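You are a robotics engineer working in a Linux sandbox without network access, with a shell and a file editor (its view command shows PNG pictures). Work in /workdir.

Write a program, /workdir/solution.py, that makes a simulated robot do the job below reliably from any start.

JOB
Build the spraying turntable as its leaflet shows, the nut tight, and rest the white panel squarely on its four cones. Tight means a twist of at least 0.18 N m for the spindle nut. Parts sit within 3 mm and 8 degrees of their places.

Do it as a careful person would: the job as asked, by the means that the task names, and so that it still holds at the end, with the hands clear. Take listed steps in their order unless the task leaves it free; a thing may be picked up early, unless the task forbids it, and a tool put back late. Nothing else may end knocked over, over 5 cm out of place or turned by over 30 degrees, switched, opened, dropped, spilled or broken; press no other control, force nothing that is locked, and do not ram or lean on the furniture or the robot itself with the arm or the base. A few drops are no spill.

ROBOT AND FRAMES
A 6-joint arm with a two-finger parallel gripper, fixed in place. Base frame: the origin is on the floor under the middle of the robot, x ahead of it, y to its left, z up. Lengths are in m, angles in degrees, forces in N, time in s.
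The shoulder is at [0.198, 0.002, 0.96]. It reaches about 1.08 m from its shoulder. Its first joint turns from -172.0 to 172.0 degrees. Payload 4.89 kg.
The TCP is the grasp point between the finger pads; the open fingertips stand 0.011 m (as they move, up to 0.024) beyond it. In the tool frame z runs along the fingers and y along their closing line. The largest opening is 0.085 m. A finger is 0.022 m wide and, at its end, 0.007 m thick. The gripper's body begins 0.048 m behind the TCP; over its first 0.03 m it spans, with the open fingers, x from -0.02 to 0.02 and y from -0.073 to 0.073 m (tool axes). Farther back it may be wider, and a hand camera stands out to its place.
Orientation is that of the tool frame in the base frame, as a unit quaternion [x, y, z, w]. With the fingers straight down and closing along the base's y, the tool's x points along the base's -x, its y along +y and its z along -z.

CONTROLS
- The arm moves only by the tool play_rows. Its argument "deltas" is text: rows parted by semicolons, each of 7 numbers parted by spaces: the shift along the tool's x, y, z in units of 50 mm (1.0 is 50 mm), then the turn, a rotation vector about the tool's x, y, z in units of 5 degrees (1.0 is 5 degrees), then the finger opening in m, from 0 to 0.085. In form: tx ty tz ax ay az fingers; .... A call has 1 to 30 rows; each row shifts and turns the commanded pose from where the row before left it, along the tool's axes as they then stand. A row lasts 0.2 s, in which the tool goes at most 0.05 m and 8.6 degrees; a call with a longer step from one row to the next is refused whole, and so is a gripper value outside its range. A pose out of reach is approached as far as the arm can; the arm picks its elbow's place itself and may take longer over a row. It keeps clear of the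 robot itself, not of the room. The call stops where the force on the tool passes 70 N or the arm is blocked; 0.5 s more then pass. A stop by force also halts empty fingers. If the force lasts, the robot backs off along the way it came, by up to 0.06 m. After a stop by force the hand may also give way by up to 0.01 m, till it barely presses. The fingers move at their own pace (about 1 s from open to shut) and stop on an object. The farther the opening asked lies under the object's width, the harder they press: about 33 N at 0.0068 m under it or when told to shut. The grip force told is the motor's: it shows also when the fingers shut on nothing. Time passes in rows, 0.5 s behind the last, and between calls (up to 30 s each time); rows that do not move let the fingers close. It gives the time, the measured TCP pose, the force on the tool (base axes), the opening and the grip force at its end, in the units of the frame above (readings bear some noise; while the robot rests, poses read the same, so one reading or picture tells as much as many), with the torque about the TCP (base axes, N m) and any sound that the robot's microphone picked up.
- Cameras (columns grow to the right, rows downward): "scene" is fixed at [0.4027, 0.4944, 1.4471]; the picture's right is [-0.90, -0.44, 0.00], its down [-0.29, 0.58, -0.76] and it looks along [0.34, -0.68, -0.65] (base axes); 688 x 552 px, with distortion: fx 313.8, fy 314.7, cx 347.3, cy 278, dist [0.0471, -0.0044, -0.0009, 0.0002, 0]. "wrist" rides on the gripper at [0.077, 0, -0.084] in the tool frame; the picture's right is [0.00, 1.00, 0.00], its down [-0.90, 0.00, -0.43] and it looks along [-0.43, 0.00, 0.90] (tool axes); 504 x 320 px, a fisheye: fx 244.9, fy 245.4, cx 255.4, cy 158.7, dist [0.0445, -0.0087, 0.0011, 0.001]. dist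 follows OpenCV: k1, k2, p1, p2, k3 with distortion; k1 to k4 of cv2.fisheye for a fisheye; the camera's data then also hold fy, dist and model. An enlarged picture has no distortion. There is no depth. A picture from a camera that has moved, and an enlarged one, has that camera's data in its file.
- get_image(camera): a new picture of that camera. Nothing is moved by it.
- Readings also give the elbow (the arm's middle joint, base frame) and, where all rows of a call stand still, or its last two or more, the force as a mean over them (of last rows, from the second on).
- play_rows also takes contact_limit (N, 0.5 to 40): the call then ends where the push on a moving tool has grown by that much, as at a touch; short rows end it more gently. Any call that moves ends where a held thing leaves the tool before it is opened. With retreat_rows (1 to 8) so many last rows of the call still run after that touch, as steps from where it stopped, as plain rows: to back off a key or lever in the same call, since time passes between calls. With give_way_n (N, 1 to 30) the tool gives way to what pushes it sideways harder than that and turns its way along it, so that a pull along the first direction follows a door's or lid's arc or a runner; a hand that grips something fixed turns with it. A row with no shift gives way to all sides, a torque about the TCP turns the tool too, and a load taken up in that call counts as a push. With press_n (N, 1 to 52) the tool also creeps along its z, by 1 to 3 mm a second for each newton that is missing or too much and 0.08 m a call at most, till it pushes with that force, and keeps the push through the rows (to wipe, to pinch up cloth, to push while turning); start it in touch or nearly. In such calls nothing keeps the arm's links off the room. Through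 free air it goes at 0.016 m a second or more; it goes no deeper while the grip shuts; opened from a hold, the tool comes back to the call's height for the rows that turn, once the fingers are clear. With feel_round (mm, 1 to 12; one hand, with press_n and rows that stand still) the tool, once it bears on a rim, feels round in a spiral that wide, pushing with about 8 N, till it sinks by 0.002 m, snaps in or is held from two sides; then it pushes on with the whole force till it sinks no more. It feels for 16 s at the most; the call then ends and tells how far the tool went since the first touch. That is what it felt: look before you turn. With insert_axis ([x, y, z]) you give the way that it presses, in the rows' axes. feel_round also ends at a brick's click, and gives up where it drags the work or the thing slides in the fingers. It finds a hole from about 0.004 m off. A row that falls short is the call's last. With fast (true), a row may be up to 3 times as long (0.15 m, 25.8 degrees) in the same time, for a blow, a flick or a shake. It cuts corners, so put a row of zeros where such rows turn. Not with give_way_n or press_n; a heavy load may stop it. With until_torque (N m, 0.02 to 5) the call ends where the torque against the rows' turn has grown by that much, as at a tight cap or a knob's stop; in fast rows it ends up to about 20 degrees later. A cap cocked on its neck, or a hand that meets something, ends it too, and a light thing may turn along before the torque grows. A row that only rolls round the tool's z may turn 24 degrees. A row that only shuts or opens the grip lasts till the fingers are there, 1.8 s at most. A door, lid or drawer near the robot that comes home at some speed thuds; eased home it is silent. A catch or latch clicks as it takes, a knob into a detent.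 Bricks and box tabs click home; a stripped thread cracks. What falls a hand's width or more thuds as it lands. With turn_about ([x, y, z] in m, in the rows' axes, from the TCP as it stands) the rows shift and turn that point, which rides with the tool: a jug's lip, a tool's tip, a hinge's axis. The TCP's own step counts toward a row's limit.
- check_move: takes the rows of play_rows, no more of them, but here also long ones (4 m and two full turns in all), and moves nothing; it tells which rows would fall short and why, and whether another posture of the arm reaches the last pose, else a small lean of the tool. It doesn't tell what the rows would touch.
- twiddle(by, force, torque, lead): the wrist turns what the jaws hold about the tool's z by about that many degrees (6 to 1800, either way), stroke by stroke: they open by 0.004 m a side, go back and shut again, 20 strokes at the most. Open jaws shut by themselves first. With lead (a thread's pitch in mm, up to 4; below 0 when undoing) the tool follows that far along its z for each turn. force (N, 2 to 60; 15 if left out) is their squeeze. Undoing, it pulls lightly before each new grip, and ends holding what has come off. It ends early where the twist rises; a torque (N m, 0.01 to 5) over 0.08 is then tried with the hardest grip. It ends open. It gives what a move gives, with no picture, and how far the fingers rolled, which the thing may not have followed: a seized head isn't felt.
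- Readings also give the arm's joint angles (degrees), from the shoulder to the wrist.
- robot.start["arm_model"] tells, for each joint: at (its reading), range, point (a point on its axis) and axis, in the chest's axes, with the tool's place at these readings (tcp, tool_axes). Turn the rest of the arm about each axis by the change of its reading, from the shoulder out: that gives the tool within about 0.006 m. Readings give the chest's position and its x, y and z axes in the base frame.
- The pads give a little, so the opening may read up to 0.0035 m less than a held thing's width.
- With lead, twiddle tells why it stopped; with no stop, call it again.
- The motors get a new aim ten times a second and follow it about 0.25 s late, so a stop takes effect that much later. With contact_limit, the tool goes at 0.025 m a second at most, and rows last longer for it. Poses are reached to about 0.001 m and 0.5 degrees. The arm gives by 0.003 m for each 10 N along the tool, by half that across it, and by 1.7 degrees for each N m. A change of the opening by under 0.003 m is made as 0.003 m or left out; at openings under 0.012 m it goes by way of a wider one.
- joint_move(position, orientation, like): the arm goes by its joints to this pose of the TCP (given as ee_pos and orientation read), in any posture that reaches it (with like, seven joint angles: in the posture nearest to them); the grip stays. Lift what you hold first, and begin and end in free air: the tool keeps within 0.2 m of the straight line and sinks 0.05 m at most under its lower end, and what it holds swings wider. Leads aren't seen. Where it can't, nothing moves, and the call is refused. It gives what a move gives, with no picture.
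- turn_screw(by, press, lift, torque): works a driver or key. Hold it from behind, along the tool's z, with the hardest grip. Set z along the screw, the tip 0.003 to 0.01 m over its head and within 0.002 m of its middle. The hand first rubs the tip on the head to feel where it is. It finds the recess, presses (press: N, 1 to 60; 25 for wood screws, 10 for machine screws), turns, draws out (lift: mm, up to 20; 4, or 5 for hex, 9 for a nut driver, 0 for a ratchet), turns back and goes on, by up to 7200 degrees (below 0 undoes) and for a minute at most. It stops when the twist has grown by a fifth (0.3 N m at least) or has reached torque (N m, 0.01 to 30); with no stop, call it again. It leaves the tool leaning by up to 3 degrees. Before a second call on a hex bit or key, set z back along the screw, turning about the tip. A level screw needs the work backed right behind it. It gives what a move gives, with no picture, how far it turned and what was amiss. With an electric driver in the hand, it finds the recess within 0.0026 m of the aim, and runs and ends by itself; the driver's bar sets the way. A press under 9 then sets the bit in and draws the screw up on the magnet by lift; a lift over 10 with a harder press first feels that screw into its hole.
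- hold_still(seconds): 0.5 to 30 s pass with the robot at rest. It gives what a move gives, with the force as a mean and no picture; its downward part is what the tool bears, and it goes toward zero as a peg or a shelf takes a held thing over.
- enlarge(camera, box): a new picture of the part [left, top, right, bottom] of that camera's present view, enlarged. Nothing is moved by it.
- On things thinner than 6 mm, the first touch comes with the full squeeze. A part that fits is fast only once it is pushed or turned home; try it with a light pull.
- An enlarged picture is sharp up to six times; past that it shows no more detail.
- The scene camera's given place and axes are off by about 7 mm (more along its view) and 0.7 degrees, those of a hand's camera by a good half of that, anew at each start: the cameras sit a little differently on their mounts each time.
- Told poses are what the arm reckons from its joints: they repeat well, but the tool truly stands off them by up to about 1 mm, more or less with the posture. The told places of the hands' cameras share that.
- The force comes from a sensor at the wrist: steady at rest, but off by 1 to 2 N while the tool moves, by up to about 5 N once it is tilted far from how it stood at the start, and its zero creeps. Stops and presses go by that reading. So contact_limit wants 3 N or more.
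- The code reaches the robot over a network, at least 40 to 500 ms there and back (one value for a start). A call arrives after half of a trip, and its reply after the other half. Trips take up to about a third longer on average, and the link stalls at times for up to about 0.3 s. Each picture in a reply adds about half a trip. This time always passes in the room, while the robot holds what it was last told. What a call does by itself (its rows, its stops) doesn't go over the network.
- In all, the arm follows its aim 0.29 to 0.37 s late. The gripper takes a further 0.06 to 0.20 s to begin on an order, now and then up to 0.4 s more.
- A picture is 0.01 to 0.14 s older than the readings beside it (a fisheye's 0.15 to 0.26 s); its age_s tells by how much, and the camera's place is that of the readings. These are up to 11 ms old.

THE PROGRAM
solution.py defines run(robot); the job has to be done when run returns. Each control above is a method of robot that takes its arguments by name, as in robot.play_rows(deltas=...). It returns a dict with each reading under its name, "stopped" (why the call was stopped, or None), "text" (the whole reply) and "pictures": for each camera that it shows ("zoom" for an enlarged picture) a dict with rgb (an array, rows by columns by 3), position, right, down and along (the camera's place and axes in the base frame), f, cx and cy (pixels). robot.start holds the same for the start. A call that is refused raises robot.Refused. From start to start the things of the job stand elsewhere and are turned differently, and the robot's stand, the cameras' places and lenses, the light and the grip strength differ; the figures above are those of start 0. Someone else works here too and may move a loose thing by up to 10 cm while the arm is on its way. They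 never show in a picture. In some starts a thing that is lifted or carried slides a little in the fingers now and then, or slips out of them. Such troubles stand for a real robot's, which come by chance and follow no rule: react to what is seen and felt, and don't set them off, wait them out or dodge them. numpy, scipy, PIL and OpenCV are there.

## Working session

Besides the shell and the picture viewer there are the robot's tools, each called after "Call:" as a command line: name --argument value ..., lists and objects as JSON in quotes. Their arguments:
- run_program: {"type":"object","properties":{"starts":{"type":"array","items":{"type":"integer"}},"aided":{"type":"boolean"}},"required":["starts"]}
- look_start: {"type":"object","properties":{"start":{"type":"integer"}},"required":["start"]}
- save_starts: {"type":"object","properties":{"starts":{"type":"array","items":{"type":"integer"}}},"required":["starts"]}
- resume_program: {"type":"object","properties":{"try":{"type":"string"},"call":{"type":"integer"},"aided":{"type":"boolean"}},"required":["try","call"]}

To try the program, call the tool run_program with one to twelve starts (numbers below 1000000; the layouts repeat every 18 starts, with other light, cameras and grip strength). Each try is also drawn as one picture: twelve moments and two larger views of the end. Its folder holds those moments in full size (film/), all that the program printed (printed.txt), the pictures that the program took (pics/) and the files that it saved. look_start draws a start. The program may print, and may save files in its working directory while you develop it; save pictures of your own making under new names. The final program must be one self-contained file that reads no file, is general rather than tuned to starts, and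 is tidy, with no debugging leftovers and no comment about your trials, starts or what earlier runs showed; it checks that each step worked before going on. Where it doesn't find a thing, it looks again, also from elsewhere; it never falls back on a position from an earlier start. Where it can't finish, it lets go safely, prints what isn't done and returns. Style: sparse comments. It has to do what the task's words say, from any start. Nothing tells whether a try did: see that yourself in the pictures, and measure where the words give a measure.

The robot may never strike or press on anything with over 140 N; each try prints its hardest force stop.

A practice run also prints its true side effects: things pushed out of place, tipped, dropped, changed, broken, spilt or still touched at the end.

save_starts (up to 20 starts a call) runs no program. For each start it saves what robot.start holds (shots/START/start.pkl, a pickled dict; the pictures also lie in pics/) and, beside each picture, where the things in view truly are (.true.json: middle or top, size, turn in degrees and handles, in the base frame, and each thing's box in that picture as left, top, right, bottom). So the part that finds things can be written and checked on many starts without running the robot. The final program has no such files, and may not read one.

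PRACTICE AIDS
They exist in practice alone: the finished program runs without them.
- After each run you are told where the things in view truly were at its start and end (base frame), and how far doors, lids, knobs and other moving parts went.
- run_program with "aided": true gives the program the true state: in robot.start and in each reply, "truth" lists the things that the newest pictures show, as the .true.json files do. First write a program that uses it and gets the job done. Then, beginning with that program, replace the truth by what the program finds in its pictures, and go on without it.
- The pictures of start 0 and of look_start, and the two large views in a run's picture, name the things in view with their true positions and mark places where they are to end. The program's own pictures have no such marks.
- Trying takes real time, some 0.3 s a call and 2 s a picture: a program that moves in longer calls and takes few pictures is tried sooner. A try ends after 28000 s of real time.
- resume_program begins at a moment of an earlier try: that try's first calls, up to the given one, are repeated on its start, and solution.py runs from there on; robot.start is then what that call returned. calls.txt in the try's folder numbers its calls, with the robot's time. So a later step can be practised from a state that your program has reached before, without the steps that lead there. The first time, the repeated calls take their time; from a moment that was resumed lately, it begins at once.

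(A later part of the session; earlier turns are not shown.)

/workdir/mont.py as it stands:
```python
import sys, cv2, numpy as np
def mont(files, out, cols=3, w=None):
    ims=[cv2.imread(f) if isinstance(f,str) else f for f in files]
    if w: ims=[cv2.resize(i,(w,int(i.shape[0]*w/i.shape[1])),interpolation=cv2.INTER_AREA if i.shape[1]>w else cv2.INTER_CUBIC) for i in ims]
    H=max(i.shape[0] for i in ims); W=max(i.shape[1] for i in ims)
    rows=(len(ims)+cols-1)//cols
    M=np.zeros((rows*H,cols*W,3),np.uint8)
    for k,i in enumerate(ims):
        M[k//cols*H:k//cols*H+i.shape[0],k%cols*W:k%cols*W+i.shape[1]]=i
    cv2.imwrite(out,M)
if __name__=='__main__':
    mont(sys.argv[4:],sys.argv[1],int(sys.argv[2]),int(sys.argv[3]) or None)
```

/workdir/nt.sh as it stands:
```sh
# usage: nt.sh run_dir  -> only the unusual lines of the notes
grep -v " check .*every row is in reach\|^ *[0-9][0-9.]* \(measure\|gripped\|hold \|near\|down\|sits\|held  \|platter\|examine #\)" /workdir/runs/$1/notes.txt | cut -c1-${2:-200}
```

Call:
run_program --starts '[0,1,4,5,6,7,11,13,14,17]'

```text
start 0: the program ran to its end; ended at 878 s after 529 calls; force stops 0; side effects: none; picture: runs/012_start0/film.png
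truly, at the start (base frame, m): ball caster middle [0.678, -0.603, 0.761], turned -155.0 degrees; ball caster middle [0.538, -0.557, 0.761], turned -156.0 degrees; ball caster middle [0.66, -0.433, 0.761], turned -143.0 degrees; ball caster middle [0.494, -0.147, 0.761], turned -152.0 degrees; ball caster middle [0.556, -0.462, 0.761], turned 147.0 degrees; nylon bush middle [0.489, -0.04, 0.775], turned 94.0 degrees; platter middle [0.67, 0.076, 0.761], turned 135.0 degrees; retaining collar middle [0.532, -0.251, 0.753], turned 106.0 degrees; painting cone middle [0.591, -0.381, 0.774], turned 127.0 degrees; painting cone middle [0.523, -0.353, 0.774], turned 54.0 degrees; painting cone middle [0.492, -0.455, 0.774], turned 2.0 degrees; painting cone middle [0.697, -0.372, 0.774], turned -48.0 degrees; primed panel middle [0.753, -0.531, 0.756], turned 101.0 degrees; spindle nut middle [0.549, -0.122, 0.756], turned 179.0 degrees
truly, at the end (base frame, m): platter middle [0.662, -0.247, 0.802], turned 91.0 degrees; painting cone middle [0.681, -0.186, 0.824], turned 138.0 degrees; painting cone middle [0.643, -0.307, 0.824], turned 86.0 degrees; painting cone middle [0.641, -0.187, 0.824], turned -27.0 degrees; primed panel middle [0.662, -0.247, 0.856], turned 91.0 degrees; turntable base middle [0.662, -0.247, 0.795], turned -90.0 degrees; turntable parts board middle [0.652, -0.247, 0.744], turned -90.0 degrees; turntable leaflet middle [0.929, -0.24, 0.873], turned -90.0 degrees
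The turntable is built.
cpu 55 built 14

start 1: the program ran to its end; ended at 942 s after 590 calls; force stops 0; side effects: none; picture: runs/012_start1/film.png
truly, at the start (base frame, m): ball caster middle [0.506, -0.084, 0.761], turned -117.0 degrees; ball caster middle [0.741, -0.388, 0.761], turned -2.0 degrees; ball caster middle [0.636, -0.28, 0.761], turned -90.0 degrees; ball caster middle [0.669, -0.031, 0.761], turned -33.0 degrees; ball caster middle [0.694, -0.296, 0.761], turned -64.0 degrees; nylon bush middle [0.537, -0.017, 0.775], turned -90.0 degrees; platter middle [0.608, 0.144, 0.761], turned 141.0 degrees; retaining collar middle [0.591, -0.276, 0.753], turned -176.0 degrees; painting cone middle [0.553, -0.478, 0.774], turned 145.0 degrees; painting cone middle [0.636, -0.365, 0.774], turned 29.0 degrees; painting cone middle [0.532, -0.183, 0.774], turned 142.0 degrees; painting cone middle [0.493, -0.373, 0.774], turned -88.0 degrees; primed panel middle [0.754, -0.5, 0.756], turned 111.0 degrees; spindle nut middle [0.733, -0.028, 0.756], turned -111.0 degrees
truly, at the end (base frame, m): platter middle [0.662, -0.147, 0.802], turned 90.0 degrees; painting cone middle [0.641, -0.087, 0.824], turned 116.0 degrees; painting cone middle [0.683, -0.207, 0.824], turned 113.0 degrees; painting cone middle [0.643, -0.207, 0.824], turned -57.0 degrees; primed panel middle [0.662, -0.147, 0.856], turned 91.0 degrees; turntable base middle [0.662, -0.147, 0.795], turned -90.0 degrees; turntable parts board middle [0.652, -0.147, 0.744], turned -90.0 degrees; turntable leaflet middle [0.937, -0.107, 0.873], turned -90.0 degrees
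Looking again: the caster is no longer there.
The turntable is built.
cpu 40 built 14

start 4: the program ran to its end; ended at 915 s after 523 calls; force stops 0; side effects: none; picture: runs/012_start4/film.png
truly, at the start (base frame, m): ball caster middle [0.641, -0.365, 0.761], turned 123.0 degrees; ball caster middle [0.718, -0.335, 0.761], turned -59.0 degrees; ball caster middle [0.599, -0.234, 0.761], turned 58.0 degrees; ball caster middle [0.628, 0.018, 0.761], turned 45.0 degrees; ball caster middle [0.597, -0.191, 0.761], turned -113.0 degrees; nylon bush middle [0.54, 0.044, 0.775], turned 58.0 degrees; platter middle [0.696, 0.201, 0.761], turned -107.0 degrees; retaining collar middle [0.542, -0.027, 0.753], turned 175.0 degrees; painting cone middle [0.587, -0.084, 0.774], turned -10.0 degrees; painting cone middle [0.715, -0.453, 0.774], turned -3.0 degrees; painting cone middle [0.699, -0.214, 0.774], turned 63.0 degrees; painting cone middle [0.717, -0.262, 0.774], turned -52.0 degrees; primed panel middle [0.807, -0.327, 0.756], turned -87.0 degrees; spindle nut middle [0.543, -0.104, 0.756], turned 97.0 degrees; turntable base middle [0.712, -0.097, 0.795], turned -90.0 degrees; turntable parts board middle [0.702, -0.097, 0.744], turned -90.0 degrees
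truly, at the end (base frame, m): platter middle [0.712, -0.097, 0.802], turned -90.0 degrees; retaining collar middle [0.712, -0.097, 0.821], turned 180.0 degrees; painting cone middle [0.732, -0.037, 0.824], turned 19.0 degrees; painting cone middle [0.691, -0.037, 0.824], turned -33.0 degrees; painting cone middle [0.692, -0.158, 0.824], turned -21.0 degrees; primed panel middle [0.713, -0.098, 0.856], turned -90.0 degrees; turntable base middle [0.712, -0.097, 0.795], turned -90.0 degrees; turntable parts board middle [0.702, -0.097, 0.744], turned -90.0 degrees; turntable leaflet middle [0.981, -0.071, 0.873], turned -90.0 degrees
The turntable is built.
cpu 26 built 14

start 5: the program ran to its end; ended at 738 s after 530 calls; force stops 0; side effects: none; picture: runs/012_start5/film.png
truly, at the start (base frame, m): ball caster middle [0.603, -0.052, 0.761], turned 140.0 degrees; ball caster middle [0.604, -0.37, 0.761], turned -17.0 degrees; ball caster middle [0.65, -0.019, 0.761], turned -56.0 degrees; ball caster middle [0.717, -0.345, 0.761], turned 31.0 degrees; ball caster middle [0.647, -0.115, 0.761], turned -31.0 degrees; nylon bush middle [0.615, 0.314, 0.775], turned 171.0 degrees; platter middle [0.792, 0.203, 0.761], turned -90.0 degrees; retaining collar middle [0.62, 0.183, 0.753], turned 68.0 degrees; painting cone middle [0.68, -0.251, 0.774], turned -82.0 degrees; painting cone middle [0.668, -0.168, 0.774], turned -99.0 degrees; painting cone middle [0.687, -0.298, 0.774], turned -177.0 degrees; painting cone middle [0.783, -0.349, 0.774], turned -80.0 degrees; primed panel middle [0.857, -0.277, 0.756], turned -87.0 degrees; spindle nut middle [0.668, 0.074, 0.756], turned -122.0 degrees
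truly, at the end (base frame, m): platter middle [0.761, -0.046, 0.802], turned -89.0 degrees; retaining collar middle [0.762, -0.046, 0.821], turned 70.0 degrees; painting cone middle [0.783, -0.106, 0.824], turned -61.0 degrees; painting cone middle [0.78, 0.014, 0.824], turned -88.0 degrees; painting cone middle [0.742, -0.107, 0.824], turned -146.0 degrees; painting cone middle [0.74, 0.013, 0.824], turned -109.0 degrees; primed panel middle [0.762, -0.047, 0.856], turned -88.0 degrees; turntable base middle [0.762, -0.047, 0.795], turned -90.0 degrees; turntable parts board middle [0.752, -0.047, 0.744], turned -90.0 degrees; turntable leaflet middle [1.027, -0.047, 0.873], turned -90.0 degrees
The turntable is built.
cpu 26 built 14

start 6: the program ran to its end; ended at 833 s after 574 calls; force stops 0; side effects: none; picture: runs/012_start6/film.png
truly, at the start (base frame, m): ball caster middle [0.567, -0.319, 0.761], turned -15.0 degrees; ball caster middle [0.744, -0.478, 0.761], turned -12.0 degrees; ball caster middle [0.679, -0.506, 0.761], turned 7.0 degrees; ball caster middle [0.585, -0.502, 0.761], turned 114.0 degrees; ball caster middle [0.634, -0.507, 0.761], turned -69.0 degrees; nylon bush middle [0.567, -0.048, 0.775], turned 61.0 degrees; platter middle [0.752, 0.013, 0.761], turned -170.0 degrees; retaining collar middle [0.553, -0.154, 0.753], turned -158.0 degrees; painting cone middle [0.794, -0.543, 0.774], turned -93.0 degrees; painting cone middle [0.658, -0.346, 0.774], turned 60.0 degrees; painting cone middle [0.552, -0.557, 0.774], turned 68.0 degrees; painting cone middle [0.729, -0.419, 0.774], turned -172.0 degrees; primed panel middle [0.807, -0.427, 0.756], turned -87.0 degrees; spindle nut middle [0.567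, 0.131, 0.756], turned -36.0 degrees
truly, at the end (base frame, m): platter middle [0.712, -0.197, 0.802], turned -90.0 degrees; painting cone middle [0.693, -0.258, 0.824], turned -2.0 degrees; painting cone middle [0.732, -0.137, 0.824], turned 80.0 degrees; painting cone middle [0.692, -0.137, 0.824], turned 38.0 degrees; primed panel middle [0.713, -0.197, 0.856], turned -89.0 degrees; turntable base middle [0.712, -0.197, 0.795], turned -90.0 degrees; turntable parts board middle [0.702, -0.197, 0.744], turned -90.0 degrees; turntable leaflet middle [0.981, -0.224, 0.873], turned -91.0 degrees
Looking again: the caster is no longer there.
The turntable is built.
cpu 39 built 14

start 7: the program ran to its end; ended at 998 s after 547 calls; force stops 0; side effects: none; picture: runs/012_start7/film.png
truly, at the start (base frame, m): ball caster middle [0.558, -0.35, 0.761], turned 41.0 degrees; ball caster middle [0.636, -0.268, 0.761], turned -138.0 degrees; ball caster middle [0.549, -0.455, 0.761], turned -148.0 degrees; ball caster middle [0.647, -0.507, 0.761], turned 152.0 degrees; ball caster middle [0.62, -0.436, 0.761], turned -157.0 degrees; nylon bush middle [0.705, -0.018, 0.775], turned -135.0 degrees; platter middle [0.773, 0.182, 0.761], turned -83.0 degrees; retaining collar middle [0.6, -0.127, 0.753], turned 177.0 degrees; painting cone middle [0.759, -0.494, 0.774], turned 124.0 degrees; painting cone middle [0.6, -0.505, 0.774], turned -70.0 degrees; painting cone middle [0.585, -0.241, 0.774], turned 41.0 degrees; painting cone middle [0.652, -0.345, 0.774], turned 98.0 degrees; primed panel middle [0.807, -0.377, 0.756], turned -87.0 degrees; spindle nut middle [0.55, 0.178, 0.756], turned 50.0 degrees
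truly, at the end (base frame, m): platter middle [0.712, -0.147, 0.802], turned -90.0 degrees; retaining collar middle [0.712, -0.147, 0.821], turned -173.0 degrees; painting cone middle [0.692, -0.086, 0.824], turned 93.0 degrees; painting cone middle [0.692, -0.206, 0.824], turned -39.0 degrees; painting cone middle [0.732, -0.087, 0.824], turned 70.0 degrees; primed panel middle [0.712, -0.145, 0.856], turned 89.0 degrees; turntable base middle [0.712, -0.147, 0.795], turned -90.0 degrees; turntable parts board middle [0.702, -0.147, 0.744], turned -90.0 degrees; turntable leaflet middle [0.985, -0.153, 0.873], turned -91.0 degrees
The turntable is built.
cpu 27 built 14

start 11: the program ran to its end; ended at 833 s after 539 calls; force stops 0; side effects: none; picture: runs/012_start11/film.png
truly, at the start (base frame, m): ball caster middle [0.5, -0.26, 0.761], turned -113.0 degrees; ball caster middle [0.515, -0.085, 0.761], turned -123.0 degrees; ball caster middle [0.677, -0.4, 0.761], turned 28.0 degrees; ball caster middle [0.62, -0.302, 0.761], turned -73.0 degrees; ball caster middle [0.56, -0.421, 0.761], turned 155.0 degrees; nylon bush middle [0.537, 0.033, 0.775], turned -90.0 degrees; platter middle [0.754, 0.23, 0.761], turned -4.0 degrees; retaining collar middle [0.512, 0.087, 0.753], turned 163.0 degrees; painting cone middle [0.526, -0.208, 0.774], turned -69.0 degrees; painting cone middle [0.732, -0.432, 0.774], turned 179.0 degrees; painting cone middle [0.493, -0.139, 0.774], turned 177.0 degrees; painting cone middle [0.657, -0.355, 0.774], turned -25.0 degrees; primed panel middle [0.765, -0.297, 0.756], turned -109.0 degrees; spindle nut middle [0.537, -0.019, 0.756], turned 71.0 degrees; turntable base middle [0.662, -0.097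, 0.795], turned -90.0 degrees; turntable parts board middle [0.652, -0.097, 0.744], turned -90.0 degrees
truly, at the end (base frame, m): platter middle [0.662, -0.097, 0.802], turned -89.0 degrees; painting cone middle [0.681, -0.036, 0.824], turned -37.0 degrees; painting cone middle [0.64, -0.037, 0.824], turned 150.0 degrees; painting cone middle [0.643, -0.157, 0.824], turned 6.0 degrees; primed panel middle [0.663, -0.097, 0.856], turned 92.0 degrees; turntable base middle [0.662, -0.097, 0.795], turned -90.0 degrees; turntable parts board middle [0.652, -0.097, 0.744], turned -90.0 degrees; turntable leaflet middle [0.933, -0.106, 0.873], turned -89.0 degrees
The turntable is built.
cpu 131 built 14

start 13: the program ran to its end; ended at 1060 s after 773 calls; force stops 0; side effects: none; picture: runs/012_start13/film.png
truly, at the start (base frame, m): ball caster middle [0.549, -0.412, 0.761], turned 127.0 degrees; ball caster middle [0.641, -0.596, 0.761], turned 177.0 degrees; ball caster middle [0.483, -0.281, 0.761], turned 48.0 degrees; ball caster middle [0.477, -0.487, 0.761], turned -64.0 degrees; ball caster middle [0.506, -0.605, 0.761], turned -128.0 degrees; nylon bush middle [0.455, -0.136, 0.775], turned -121.0 degrees; platter middle [0.627, 0.043, 0.761], turned -108.0 degrees; retaining collar middle [0.675, -0.116, 0.753], turned -45.0 degrees; painting cone middle [0.531, -0.499, 0.774], turned -18.0 degrees; painting cone middle [0.699, -0.362, 0.774], turned -89.0 degrees; painting cone middle [0.66, -0.362, 0.774], turned -125.0 degrees; painting cone middle [0.611, -0.44, 0.774], turned -21.0 degrees; primed panel middle [0.707, -0.477, 0.756], turned -87.0 degrees; spindle nut middle [0.449, 0.064, 0.756], turned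 6.0 degrees; turntable base middle [0.612, -0.247, 0.795], turned -90.0 degrees; turntable parts board middle [0.602, -0.247, 0.744], turned -90.0 degrees
truly, at the end (base frame, m): platter middle [0.611, -0.247, 0.802], turned -89.0 degrees; retaining collar middle [0.612, -0.247, 0.821], turned -74.0 degrees; painting cone middle [0.593, -0.307, 0.824], turned 17.0 degrees; painting cone middle [0.633, -0.307, 0.824], turned -57.0 degrees; painting cone middle [0.63, -0.187, 0.824], turned -54.0 degrees; painting cone middle [0.59, -0.187, 0.824], turned -45.0 degrees; primed panel middle [0.643, -0.102, 0.756], turned -1.0 degrees; spindle nut middle [0.612, -0.247, 0.832], turned -15.0 degrees; turntable base middle [0.612, -0.247, 0.795], turned -90.0 degrees; turntable parts board middle [0.602, -0.247, 0.744], turned -90.0 degrees; turntable leaflet middle [0.885, -0.262, 0.873], turned -90.0 degrees
Looking again: the panel was missed.
Looking again: the panel cannot be reached.
Looking again: the panel cannot be reached.
Looking again: the panel cannot be reached.
Looking again: the panel cannot be reached.
Looking again: the panel cannot be reached.
Looking again: the panel cannot be reached.
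Looking again: the panel cannot be reached.
Looking again: the panel cannot be reached.
Stopped: the panel failed again and again.
Not done: 1 x panel.
cpu 96 built 13

start 14: the program ran to its end; ended at 989 s after 590 calls; force stops 0; side effects: none; picture: runs/012_start14/film.png
truly, at the start (base frame, m): ball caster middle [0.529, -0.47, 0.761], turned 62.0 degrees; ball caster middle [0.656, -0.502, 0.761], turned 33.0 degrees; ball caster middle [0.5, -0.321, 0.761], turned -148.0 degrees; ball caster middle [0.481, -0.173, 0.761], turned -61.0 degrees; ball caster middle [0.446, -0.351, 0.761], turned 121.0 degrees; nylon bush middle [0.653, 0.037, 0.775], turned -82.0 degrees; platter middle [0.663, 0.192, 0.761], turned 165.0 degrees; retaining collar middle [0.468, -0.121, 0.753], turned 37.0 degrees; painting cone middle [0.578, -0.289, 0.774], turned 28.0 degrees; painting cone middle [0.46, -0.237, 0.774], turned 154.0 degrees; painting cone middle [0.592, -0.338, 0.774], turned -19.0 degrees; painting cone middle [0.53, -0.411, 0.774], turned 84.0 degrees; primed panel middle [0.672, -0.336, 0.756], turned 71.0 degrees; spindle nut middle [0.517, 0.194, 0.756], turned 3.0 degrees; turntable base middle [0.612, -0.147, 0.795], turned -90.0 degrees; turntable parts board middle [0.602, -0.147, 0.744], turned -90.0 degrees
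truly, at the end (base frame, m): ball caster middle [0.631, -0.09, 0.777], turned 32.0 degrees; ball caster middle [0.564, -0.182, 0.777], turned 33.0 degrees; ball caster middle [0.672, -0.147, 0.777], turned -148.0 degrees; ball caster middle [0.615, -0.163, 0.776], turned 161.0 degrees; ball caster middle [0.631, -0.204, 0.777], turned 92.0 degrees; nylon bush middle [0.653, 0.037, 0.775], turned -82.0 degrees; platter middle [0.663, 0.192, 0.761], turned 165.0 degrees; retaining collar middle [0.468, -0.121, 0.753], turned 37.0 degrees; painting cone middle [0.578, -0.289, 0.774], turned 28.0 degrees; painting cone middle [0.46, -0.237, 0.774], turned 154.0 degrees; painting cone middle [0.592, -0.338, 0.774], turned -19.0 degrees; painting cone middle [0.53, -0.411, 0.774], turned 84.0 degrees; primed panel middle [0.672, -0.336, 0.756], turned 71.0 degrees; spindle nut middle [0.517, 0.194, 0.756], turned 3.0 degrees; turntable base middle [0.612, -0.147, 0.795], turned -90.0 degrees; turntable parts board middle [0.602, -0.147, 0.744], turned -90.0 degrees
Looking again: the caster slipped out.
Looking again: the caster cannot be reached.
Looking again: the caster cannot be reached.
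Looking again: the caster cannot be reached.
Looking again: the caster cannot be reached.
Looking again: the caster cannot be reached.
Looking again: the caster cannot be reached.
Looking again: the caster cannot be reached.
Looking again: the caster cannot be reached.
Looking again: the caster cannot be reached.
Looking again: the caster cannot be reached.
Looking again: the caster cannot be reached.
Looking again: the caster cannot be reached.
Looking again: the caster cannot be reached.
Stopped: the caster failed again and again.
Not done: 1 x caster, 1 x bush, 1 x platter, 1 x collar, 1 x nut, 4 x cone, 1 x panel, tightening the nut.
cpu 339 built 4

start 17: the program ran to its end; ended at 954 s after 564 calls; force stops 0; side effects: none; picture: runs/012_start17/film.png
truly, at the start (base frame, m): ball caster middle [0.44, -0.204, 0.761], turned -55.0 degrees; ball caster middle [0.69, -0.406, 0.761], turned 33.0 degrees; ball caster middle [0.438, -0.361, 0.761], turned 45.0 degrees; ball caster middle [0.473, -0.09, 0.761], turned 151.0 degrees; ball caster middle [0.597, -0.361, 0.761], turned -178.0 degrees; nylon bush middle [0.463, 0.001, 0.775], turned 25.0 degrees; platter middle [0.656, 0.176, 0.761], turned -95.0 degrees; retaining collar middle [0.479, 0.282, 0.753], turned -142.0 degrees; painting cone middle [0.439, -0.306, 0.774], turned 141.0 degrees; painting cone middle [0.484, -0.41, 0.774], turned -172.0 degrees; painting cone middle [0.556, -0.403, 0.774], turned -3.0 degrees; painting cone middle [0.558, -0.212, 0.774], turned -65.0 degrees; primed panel middle [0.706, -0.232, 0.756], turned -108.0 degrees; spindle nut middle [0.486, 0.132, 0.756], turned 138.0 degrees; turntable base middle [0.612, -0.047, 0.795], turned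 -90.0 degrees; turntable parts board middle [0.602, -0.047, 0.744], turned -90.0 degrees
truly, at the end (base frame, m): platter middle [0.613, -0.046, 0.802], turned -90.0 degrees; retaining collar middle [0.612, -0.047, 0.821], turned -143.0 degrees; painting cone middle [0.633, -0.106, 0.824], turned 115.0 degrees; painting cone middle [0.592, 0.014, 0.824], turned 159.0 degrees; painting cone middle [0.593, -0.106, 0.824], turned 19.0 degrees; painting cone middle [0.632, 0.014, 0.824], turned -35.0 degrees; primed panel middle [0.612, -0.047, 0.856], turned 90.0 degrees; turntable base middle [0.612, -0.047, 0.795], turned -90.0 degrees; turntable parts board middle [0.602, -0.047, 0.744], turned -90.0 degrees; turntable leaflet middle [0.877, -0.047, 0.873], turned -90.0 degrees
Looking again: the caster slipped out.
The turntable is built.
cpu 41 built 14
```

```bash
cd /workdir; grep -n "" runs/012_start13/notes.txt | sed -n '/sits cone/,$p' | grep -v "check every" | tail -n +30 | head -70 | cut -c1-220; echo; sh nt.sh 012_start14 | head -90
```

```text
163: 738.3 measure panel [706.1 -476.2 750.1 | 0.0 0.0 93.1] 0.9688 (0.63 -0.50 -0.16) #74 v97
165: 741.0 measure panel [706.1 -475.9 749.8 | 0.0 0.0 93.0] 0.9803 (-0.08 0.33 -0.23) #75 v98
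166: 750.0 gripped 0.056 29.4 [-0.8, 0.3, 0.4] [705.6 -475.6 772.0 | 123.5 130.7 -0.2] (-0.47 0.29 0.54) 
167: 750.0 hold [-0.2 -1.1 22.1 | -179.9 -0.3 0.5] (-1.50 -0.06 0.11) 0.9245 #76 v99
168: 760.9 SLID 14.6 [0.6 0.5 -8.1 | -0.1 -4.8 -0.3] 0.6157 0.056 #77 v100
169: 762.8 touch ["stopped in row 1: the force on the tool changed by as much as was asked; the commanded pose now lies on the row's line, as far along as the tool got"] [610.0 -245.6 875.5 | 124.9 -125.8 4.1] 
170: 762.8 near (-0.25 1.11 12.49) [-0.6, 0.4, -1.3] 
171: 764.0 down (0.17 -0.07 9.99) [-0.8, 0.4, -1.8] 
172: 767.1 pressed {} (-0.49 -0.21 8.59) [0.1, 0.6, 1.8] 
173: 768.1 down (-0.13 -0.21 8.59) [-0.2, 0.9, 0.4] 
174: 771.2 pressed {} (-0.03 -0.41 8.59) [-0.6, 0.6, 0.0] 
175: 771.2 SLID 9.0 [-1.2 0.2 4.1 | -0.7 4.2 -1.3] 0.6398 0.056 #78 v101
176: 775.4 touch ["stopped in row 1: the force on the tool changed by as much as was asked; the commanded pose now lies on the row's line, as far along as the tool got"] [610.5 -247.9 874.9 | -125.6 128.8 -0.7] 
177: 775.4 near (0.02 -0.20 7.74) [-0.2, 0.9, -2.0] 
178: 776.5 down (-0.38 -0.10 6.73) [-0.7, 0.2, -1.2] 
179: 794.8 pressed {'feel_round': 3} (-0.01 -3.67 4.34) [-0.3, 1.3, 2.3] 
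180: 795.9 down (0.17 -3.65 3.93) [-0.5, 1.1, 0.1] 
181: 814.0 pressed {'feel_round': 3} (2.33 -3.02 4.33) [-1.4, 0.3, 2.8] 
182: 814.0 SLID 3.5 [0.4 0.4 0.5 | -0.0 2.1 0.2] 0.6806 0.056 #79 v102
183: 818.8 near (0.12 -0.86 5.22) [-1.0, 1.3, 1.9] 
184: 820.0 down (0.45 0.13 3.53) [-0.3, 0.7, 0.3] 
185: 838.1 pressed {'feel_round': 6} (-5.73 2.05 4.12) [0.0, 0.3, -0.7] 
186: 838.1 SLID 2.8 [-0.2 0.3 -0.0 | -0.0 1.7 0.1] 0.6863 0.056 #80 v103
188: 848.3 touch ["stopped in row 1: the force on the tool changed by as much as was asked; the commanded pose now lies on the row's line, as far along as the tool got"] [614.2 -21.1 771.1 | 0.2 176.7 -0.4] 
189: 848.3 set down -3.561 [615.5 -20.6 752.5 | -0.4 0.8 -179.2] 
190: 855.5 platter 1.453 (-0.42 -0.27 0.67) 0.6571 #81 v104
192: 860.8 measure panel [614.1 -21.2 749.4 | 0.0 0.0 179.9] 0.9727 (-1.45 -0.50 -0.18) #82 v105
194: 863.4 measure panel [614.2 -21.1 749.4 | 0.0 0.0 179.8] 0.9668 (0.13 0.05 0.07) #83 v106
195: 872.2 gripped 0.0456 0.3 [-1.0, 0.7, 0.6] [614.4 -20.4 771.0 | -0.0 -179.9 0.2] (0.20 0.74 -0.06) 
196: 872.2 hold [-2.2 -2.9 21.6 | 179.9 0.2 0.3] (2.32 -2.19 0.02) 0.1275 #84 v107
197: 873.6 SETBACK the panel was missed 
198: 890.4 survey 
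199:    panel [645.8 -104.0 743.1 | 0.0 0.0 -0.5] 0.77 
200: 896.7 platter -0.05113 (-0.49 0.06 0.58) 0.6772 #85 v123
201: 896.7 SETBACK the panel cannot be reached 
202: 913.5 survey 
203:    panel [644.9 -96.9 744.8 | 0.0 0.0 0.8] 0.76 
204: 919.8 platter -0.04446 (-0.58 -0.04 0.86) 0.6782 #86 v139
205: 919.8 SETBACK the panel cannot be reached 
206: 936.3 survey 
207:    panel [645.3 -104.2 742.8 | 0.0 0.0 -0.6] 0.77 
208: 942.7 platter 0.00387 (-0.61 -0.22 0.78) 0.6819 #87 v155
209: 942.7 SETBACK the panel cannot be reached 
210: 959.4 survey 
211:    panel [646.0 -105.0 742.3 | 0.0 0.0 0.4] 0.79 
212: 965.5 platter 0.0211 (-0.52 0.05 0.50) 0.6876 #88 v171
213: 965.5 SETBACK the panel cannot be reached 
214: 982.1 survey 
215:    panel [645.0 -104.2 743.7 | 0.0 0.0 0.1] 0.77 
216: 988.5 platter 0.001554 (-0.55 -0.08 0.68) 0.6807 #89 v187
217: 988.5 SETBACK the panel cannot be reached 
218:1005.5 survey 
219:    panel [645.8 -97.7 743.9 | 0.0 0.0 -0.5] 0.74 
220:1012.0 platter -0.01155 (-0.36 -0.08 0.57) 0.6813 #90 v203
221:1012.0 SETBACK the panel cannot be reached 
222:1028.8 survey 
223:    panel [645.5 -96.5 744.3 | 0.0 0.0 0.7] 0.77 
224:1035.1 platter -0.005867 (-0.36 -0.12 0.72) 0.6694 #91 v219
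225:1035.1 SETBACK the panel cannot be reached 
226:1052.2 survey 
227:    panel [646.5 -96.4 742.8 | 0.0 0.0 0.5] 0.76 
228:1058.4 platter 0.01447 (-0.34 -0.04 0.44) 0.6853 #92 v235
229:1058.4 SETBACK the panel cannot be reached 
230:1058.4 Traceback (most recent call last):
231:  File "solution.py", line 1339, in run
232:    job.build()
233:    ~~~~~~~~~^^
234:  File "solution.py", line 1303, in build
235:    raise Trouble(f'the {step} failed again and again')
236:<run_path>.Trouble: the panel failed again and again

  39.8 BASE [611.5 -147.3 748.6 | 0.0 0.0 0.2] [-1.3 -2.1 1.3 | 0.2 -0.2 0.1] Palette(board=array([5.0825844, 4.9481583, 4.635572 ], dtype=float32), base=array([4.2955246, 4.5168295, 4.6673822], dtype
  62.4 survey 
    caster [656.1 -501.7 748.7 | 0.0 0.0 0.0] 0.82 
    caster [480.7 -173.4 748.7 | 0.0 0.0 0.0] 0.81 
    caster [500.2 -321.2 748.6 | 0.0 0.0 0.0] 0.81 
    caster [529.0 -469.9 749.0 | 0.0 0.0 0.0] 0.79 
    caster [445.7 -351.4 748.8 | 0.0 0.0 0.0] 0.76 
    bush [652.2 37.2 749.3 | 0.0 0.0 0.0] 0.76 
    platter [662.4 192.1 748.0 | 0.0 0.0 165.5] 0.73 
    collar [467.5 -121.5 749.6 | 0.0 0.0 0.0] 0.78 
    nut [516.6 194.1 749.0 | 0.0 0.0 0.0] 0.57 
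    cone [459.9 -237.5 748.7 | 0.0 0.0 0.0] 0.90 
    cone [592.3 -338.5 748.5 | 0.0 0.0 0.0] 0.76 
    cone [530.1 -410.9 748.3 | 0.0 0.0 0.0] 0.74 
    cone [578.2 -289.5 748.1 | 0.0 0.0 0.0] 0.69 
    panel [676.0 -333.6 744.7 | 0.0 0.0 72.2] 0.82 
  92.4 STOPPED ['stopped in row 10: the held thing left the tool; the commanded pose is now the measured one'] 0.0112 
  94.1 LOST [] [671.6 -145.7 824.7 | -7.4 -179.6 -0.0] 
  94.1 SETBACK the caster slipped out 
 119.0 survey 
    caster [500.2 -321.0 748.7 | 0.0 0.0 0.0] 0.81 
    caster [656.2 -502.0 748.6 | 0.0 0.0 0.0] 0.80 
    caster [529.0 -470.3 749.0 | 0.0 0.0 0.0] 0.77 
    caster [445.8 -351.7 748.8 | 0.0 0.0 0.0] 0.75 
    bush [652.3 37.4 749.3 | 0.0 0.0 0.0] 0.77 
    platter [662.3 192.3 748.2 | 0.0 0.0 165.3] 0.74 
    collar [467.7 -121.3 749.7 | 0.0 0.0 0.0] 0.79 
    nut [516.4 194.3 749.0 | 0.0 0.0 0.0] 0.56 
    cone [459.9 -237.4 748.6 | 0.0 0.0 0.0] 0.89 
    cone [592.5 -338.4 748.5 | 0.0 0.0 0.0] 0.79 
    cone [530.2 -411.3 748.3 | 0.0 0.0 0.0] 0.71 
    cone [578.4 -289.4 748.1 | 0.0 0.0 0.0] 0.69 
    panel [675.9 -333.9 744.2 | 0.0 0.0 72.0] 0.82 
 134.8 examine 
 134.8 examine 
 134.8 hints 40 
    caster [616.4 -157.5 775.9 | 82.4 59.4 -82.8] 0.69 
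    caster [358.1 -120.8 761.9 | 38.1 141.5 -11.7] 0.52 
    caster [663.4 31.8 769.0 | 34.9 132.3 -14.1] 0.43 
    caster [438.1 -557.0 759.6 | -0.3 93.8 0.3] 0.42 
    caster [377.4 -193.8 752.3 | -0.1 98.9 0.1] 0.39 
    caster [377.8 -531.9 751.3 | 0.3 98.6 -0.3] 0.38 
 176.9 examine 
    caster [610.9 -175.5 775.0 | -54.6 75.8 56.1] 0.63 #4 v44
 216.5 SETBACK the caster cannot be reached 
 242.1 survey 
    caster [655.9 -501.9 748.7 | 0.0 0.0 0.0] 0.81 
    caster [528.9 -470.2 749.1 | 0.0 0.0 0.0] 0.78 
    caster [445.6 -351.8 748.8 | 0.0 0.0 0.0] 0.76 
    bush [652.1 37.2 749.3 | 0.0 0.0 0.0] 0.78 
    platter [662.2 192.4 748.1 | 0.0 0.0 165.1] 0.74 
    collar [467.6 -121.4 749.6 | 0.0 0.0 0.0] 0.78 
    nut [516.3 194.4 749.0 | 0.0 0.0 0.0] 0.58 
    cone [459.9 -237.5 748.6 | 0.0 0.0 0.0] 0.89 
    cone [592.4 -338.5 748.5 | 0.0 0.0 0.0] 0.74 
    cone [529.9 -411.3 748.2 | 0.0 0.0 0.0] 0.74 
    cone [578.5 -289.6 748.0 | 0.0 0.0 0.0] 0.69 
    panel [676.9 -334.4 744.6 | 0.0 0.0 71.2] 0.80 
 257.4 examine 
    caster [611.0 -175.4 774.5 | -54.8 76.0 56.0] 0.64 #11 v66
 297.2 pressed {} (-0.58 0.34 0.25) [-2.0, 1.3, 0.5] 
 300.8 SETBACK the caster cannot be reached 
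 325.3 survey 
    caster [655.9 -501.7 748.6 | 0.0 0.0 0.0] 0.79 
    caster [528.9 -470.0 748.9 | 0.0 0.0 0.0] 0.79 
    bush [652.0 37.4 749.3 | 0.0 0.0 0.0] 0.76 
    platter [662.6 192.1 748.0 | 0.0 0.0 165.3] 0.74 
    collar [467.5 -121.3 749.7 | 0.0 0.0 0.0] 0.80 
    nut [516.7 194.3 749.0 | 0.0 0.0 0.0] 0.58 
    cone [459.9 -237.4 748.6 | 0.0 0.0 0.0] 0.86 
    cone [592.5 -338.3 748.5 | 0.0 0.0 0.0] 0.76 
    cone [530.0 -411.0 748.3 | 0.0 0.0 0.0] 0.72 
    cone [578.5 -289.4 747.9 | 0.0 0.0 0.0] 0.70 
    panel [676.8 -334.1 744.8 | 0.0 0.0 71.6] 0.80 
 340.6 examine 
    caster [616.2 -156.6 776.9 | 88.0 67.1 -74.9] 0.47 #18 v88
 340.6 hints 33 
    caster [611.5 -175.3 774.0 | -56.4 78.3 54.9] 0.64 
    caster [398.4 -531.1 749.0 | -116.9 0.2 136.7] 0.51 
    caster [387.4 -183.7 750.0 | 70.0 68.5 -70.3] 0.45 
    caster [663.5 31.3 768.9 | 33.1 132.8 -13.3] 0.44 
    caster [438.1 -556.3 760.6 | 0.2 93.5 -0.2] 0.38 
    caster [377.6 -8.0 752.5 | 0.1 98.6 -0.0] 0.38 
 382.7 examine 
    caster [611.2 -175.4 774.5 | -55.0 76.0 56.1] 0.66 #20 v90
 423.3 SETBACK the caster cannot be reached 
 447.7 survey 
    caster [656.2 -501.8 748.6 | 0.0 0.0 0.0] 0.81 
    bush [652.0 37.0 749.1 | 0.0 0.0 0.0] 0.77 
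    platter [662.4 192.4 747.9 | 0.0 0.0 165.3] 0.72 
```

View /workdir/runs/012_start14/film.png

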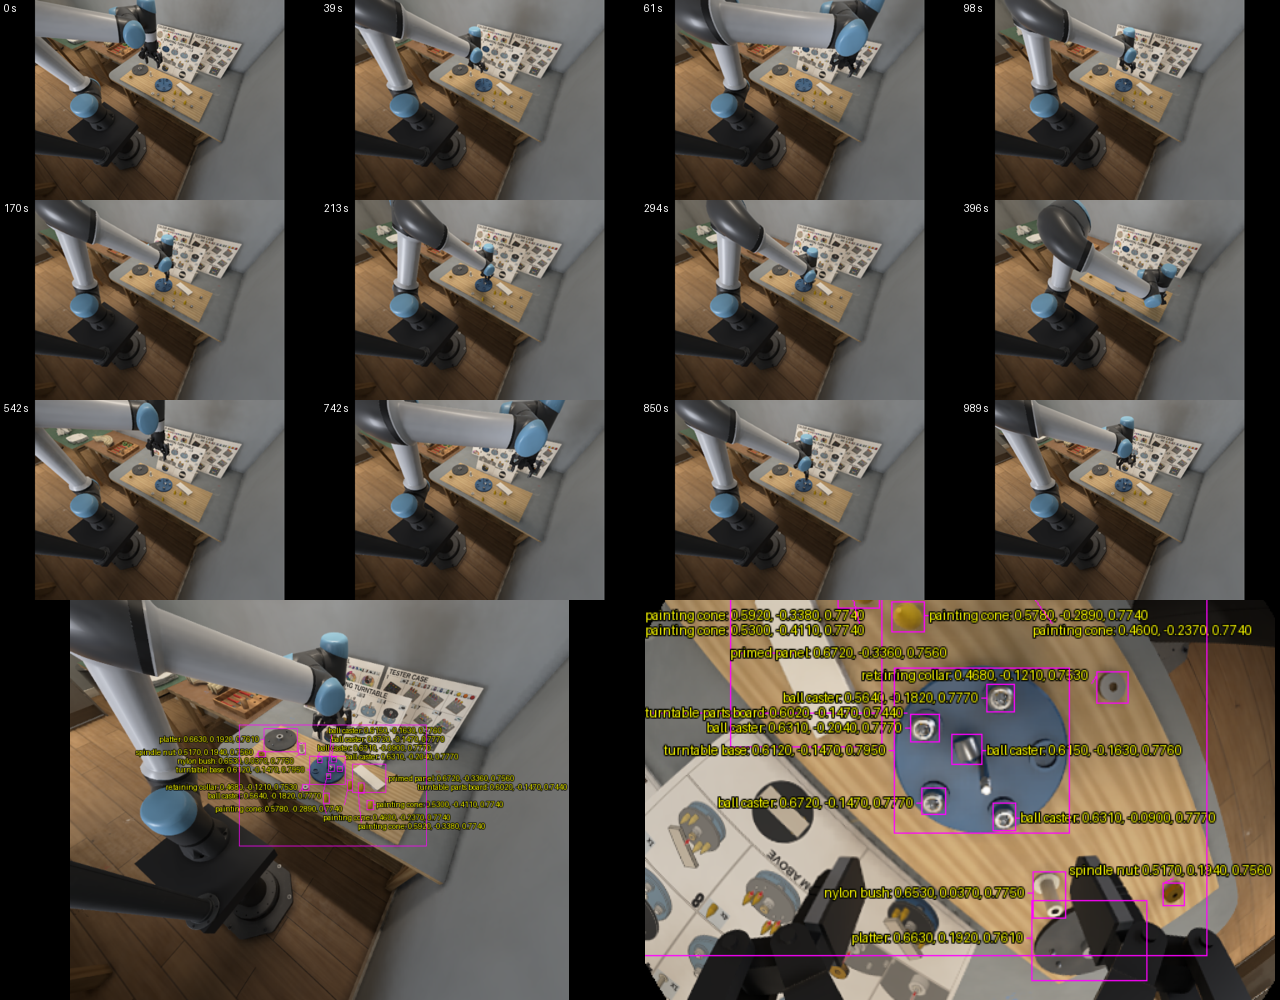

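```bash
cd /workdir; for s in 0 1 4 5 6 7 11 13 17; do echo "== $s"; sh nt.sh 012_start$s 150 | grep -v "^    \|survey\|BASE\|twiddle\|check would\|SLID 1\.\|platter" | head -24; done; python3 mont.py o.png 3 480 runs/012_start13/m0{76,77,78,79,80,84}.jpg
```

```text
== 0
  67.8 hints 45 
 108.4 examine 
 837.7 examine 
== 1
 100.0 SLID 5.6 [4.4 -0.4 -8.7 | -0.6 13.6 0.1] 0.5001 0.022 #4 v27
 108.2 touch ["stopped in row 1: the force on the tool changed by as much as was asked; the commanded pose now lies on the row's line, as far along as
 108.2 set down -13.89 [765.6 -272.4 756.8 | 1.2 0.5 -60.4] 
 157.9 SETBACK the caster is no longer there 
 424.8 pressed {} (0.24 -0.16 5.33) [-0.6, -0.4, -2.4] 
 468.4 pressed {} (0.17 0.03 8.20) [-1.8, 0.3, 3.2] 
 473.2 pressed {} (-0.03 0.23 0.20) [-1.3, -0.5, 0.9] 
 900.1 examine 
== 4
 368.3 SLID 4.8 [0.7 -0.1 0.1 | 0.1 -0.0 2.3] 0.8102 0.0344 #34 v57
 424.0 pressed {} (0.18 -0.54 8.24) [0.0, -1.1, 0.0] 
== 5
 155.4 pressed {} (0.46 -0.37 3.32) [-0.3, 1.0, 1.4] 
 166.3 pressed {'feel_round': 3} (2.54 0.88 1.44) [-0.2, 0.0, 0.4] 
 339.7 pressed {} (-0.05 0.52 3.38) [-0.8, 0.2, -0.3] 
 695.5 pressed {} (-0.28 0.00 -0.09) [0.2, 0.5, 3.9] 
== 6
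 178.7 SETBACK the caster is no longer there 
 704.0 touch ["stopped in row 1: the force on the tool changed by as much as was asked; the commanded pose now lies on the row's line, as far along as
 704.0 set down -8.391 [716.7 -546.8 748.7 | -0.3 0.2 60.3] 
== 7
 399.3 pressed {} (0.29 -0.64 27.49) [-0.5, 0.1, 0.1] 
 731.7 pressed {} (0.44 -0.18 0.72) [-0.4, 0.9, 3.4] 
 785.7 pressed {} (0.77 -0.74 10.10) [0.0, 1.1, 2.7] 
 962.7 pressed {} (0.18 0.09 2.03) [0.1, 0.9, 2.3] 
 962.7 SLID 2.9 [-0.2 0.7 -1.8 | -0.1 1.8 -0.5] 0.6774 0.0559 #78 v101
 990.2 pressed {'feel_round': 3} (0.87 1.84 3.63) [-0.4, 0.4, 2.4] 
== 11
  56.6 hints 46 
  99.9 examine 
  99.9 hints 46 
 141.1 examine 
 273.4 pressed {} (-0.67 -0.25 -0.50) [-0.9, 0.4, 0.0] 
 370.7 SLID 2.6 [0.8 -1.3 0.7 | 0.2 -0.1 -0.3] 0.7723 0.0346 #38 v61
 414.6 pressed {} (0.38 -0.22 0.39) [0.1, 0.5, 1.0] 
 797.3 examine 
 823.2 SLID 4.0 [2.2 -0.9 0.2 | 0.1 0.4 0.0] 0.8899 0.0559 #81 v104
== 13
  57.0 hints 40 
  97.5 examine 
 321.4 SLID 3.2 [-0.3 0.1 0.1 | -0.2 -0.0 1.3] 0.7817 0.0344 #36 v59
 362.8 pressed {} (0.01 -0.29 -0.45) [-0.9, 0.1, 0.3] 
 760.9 SLID 14.6 [0.6 0.5 -8.1 | -0.1 -4.8 -0.3] 0.6157 0.056 #77 v100
 762.8 touch ["stopped in row 1: the force on the tool changed by as much as was asked; the commanded pose now lies on the row's line, as far along as
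 767.1 pressed {} (-0.49 -0.21 8.59) [0.1, 0.6, 1.8] 
 771.2 pressed {} (-0.03 -0.41 8.59) [-0.6, 0.6, 0.0] 
 771.2 SLID 9.0 [-1.2 0.2 4.1 | -0.7 4.2 -1.3] 0.6398 0.056 #78 v101
 775.4 touch ["stopped in row 1: the force on the tool changed by as much as was asked; the commanded pose now lies on the row's line, as far along as
 794.8 pressed {'feel_round': 3} (-0.01 -3.67 4.34) [-0.3, 1.3, 2.3] 
 814.0 pressed {'feel_round': 3} (2.33 -3.02 4.33) [-1.4, 0.3, 2.8] 
 814.0 SLID 3.5 [0.4 0.4 0.5 | -0.0 2.1 0.2] 0.6806 0.056 #79 v102
 838.1 pressed {'feel_round': 6} (-5.73 2.05 4.12) [0.0, 0.3, -0.7] 
 838.1 SLID 2.8 [-0.2 0.3 -0.0 | -0.0 1.7 0.1] 0.6863 0.056 #80 v103
 848.3 touch ["stopped in row 1: the force on the tool changed by as much as was asked; the commanded pose now lies on the row's line, as far along as
 848.3 set down -3.561 [615.5 -20.6 752.5 | -0.4 0.8 -179.2] 
 873.6 SETBACK the panel was missed 
 896.7 SETBACK the panel cannot be reached 
 919.8 SETBACK the panel cannot be reached 
 942.7 SETBACK the panel cannot be reached 
 965.5 SETBACK the panel cannot be reached 
 988.5 SETBACK the panel cannot be reached 
1012.0 SETBACK the panel cannot be reached 
== 17
 178.9 STOPPED ['stopped in row 4: the held thing left the tool; the commanded pose is now the measured one'] 0.0116 
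 180.7 LOST [] [596.3 -360.8 897.1 | -0.4 -179.9 0.2] 
 180.7 SETBACK the caster slipped out 
 231.2 examine 
 838.9 SLID 12.6 [1.5 -0.4 11.2 | -1.4 -0.7 -0.0] 0.8972 0.0216 #68 v106
 941.2 SLID 2.4 [-1.5 0.7 -0.4 | -0.1 0.3 0.1] 0.9384 0.0559 #80 v118
```

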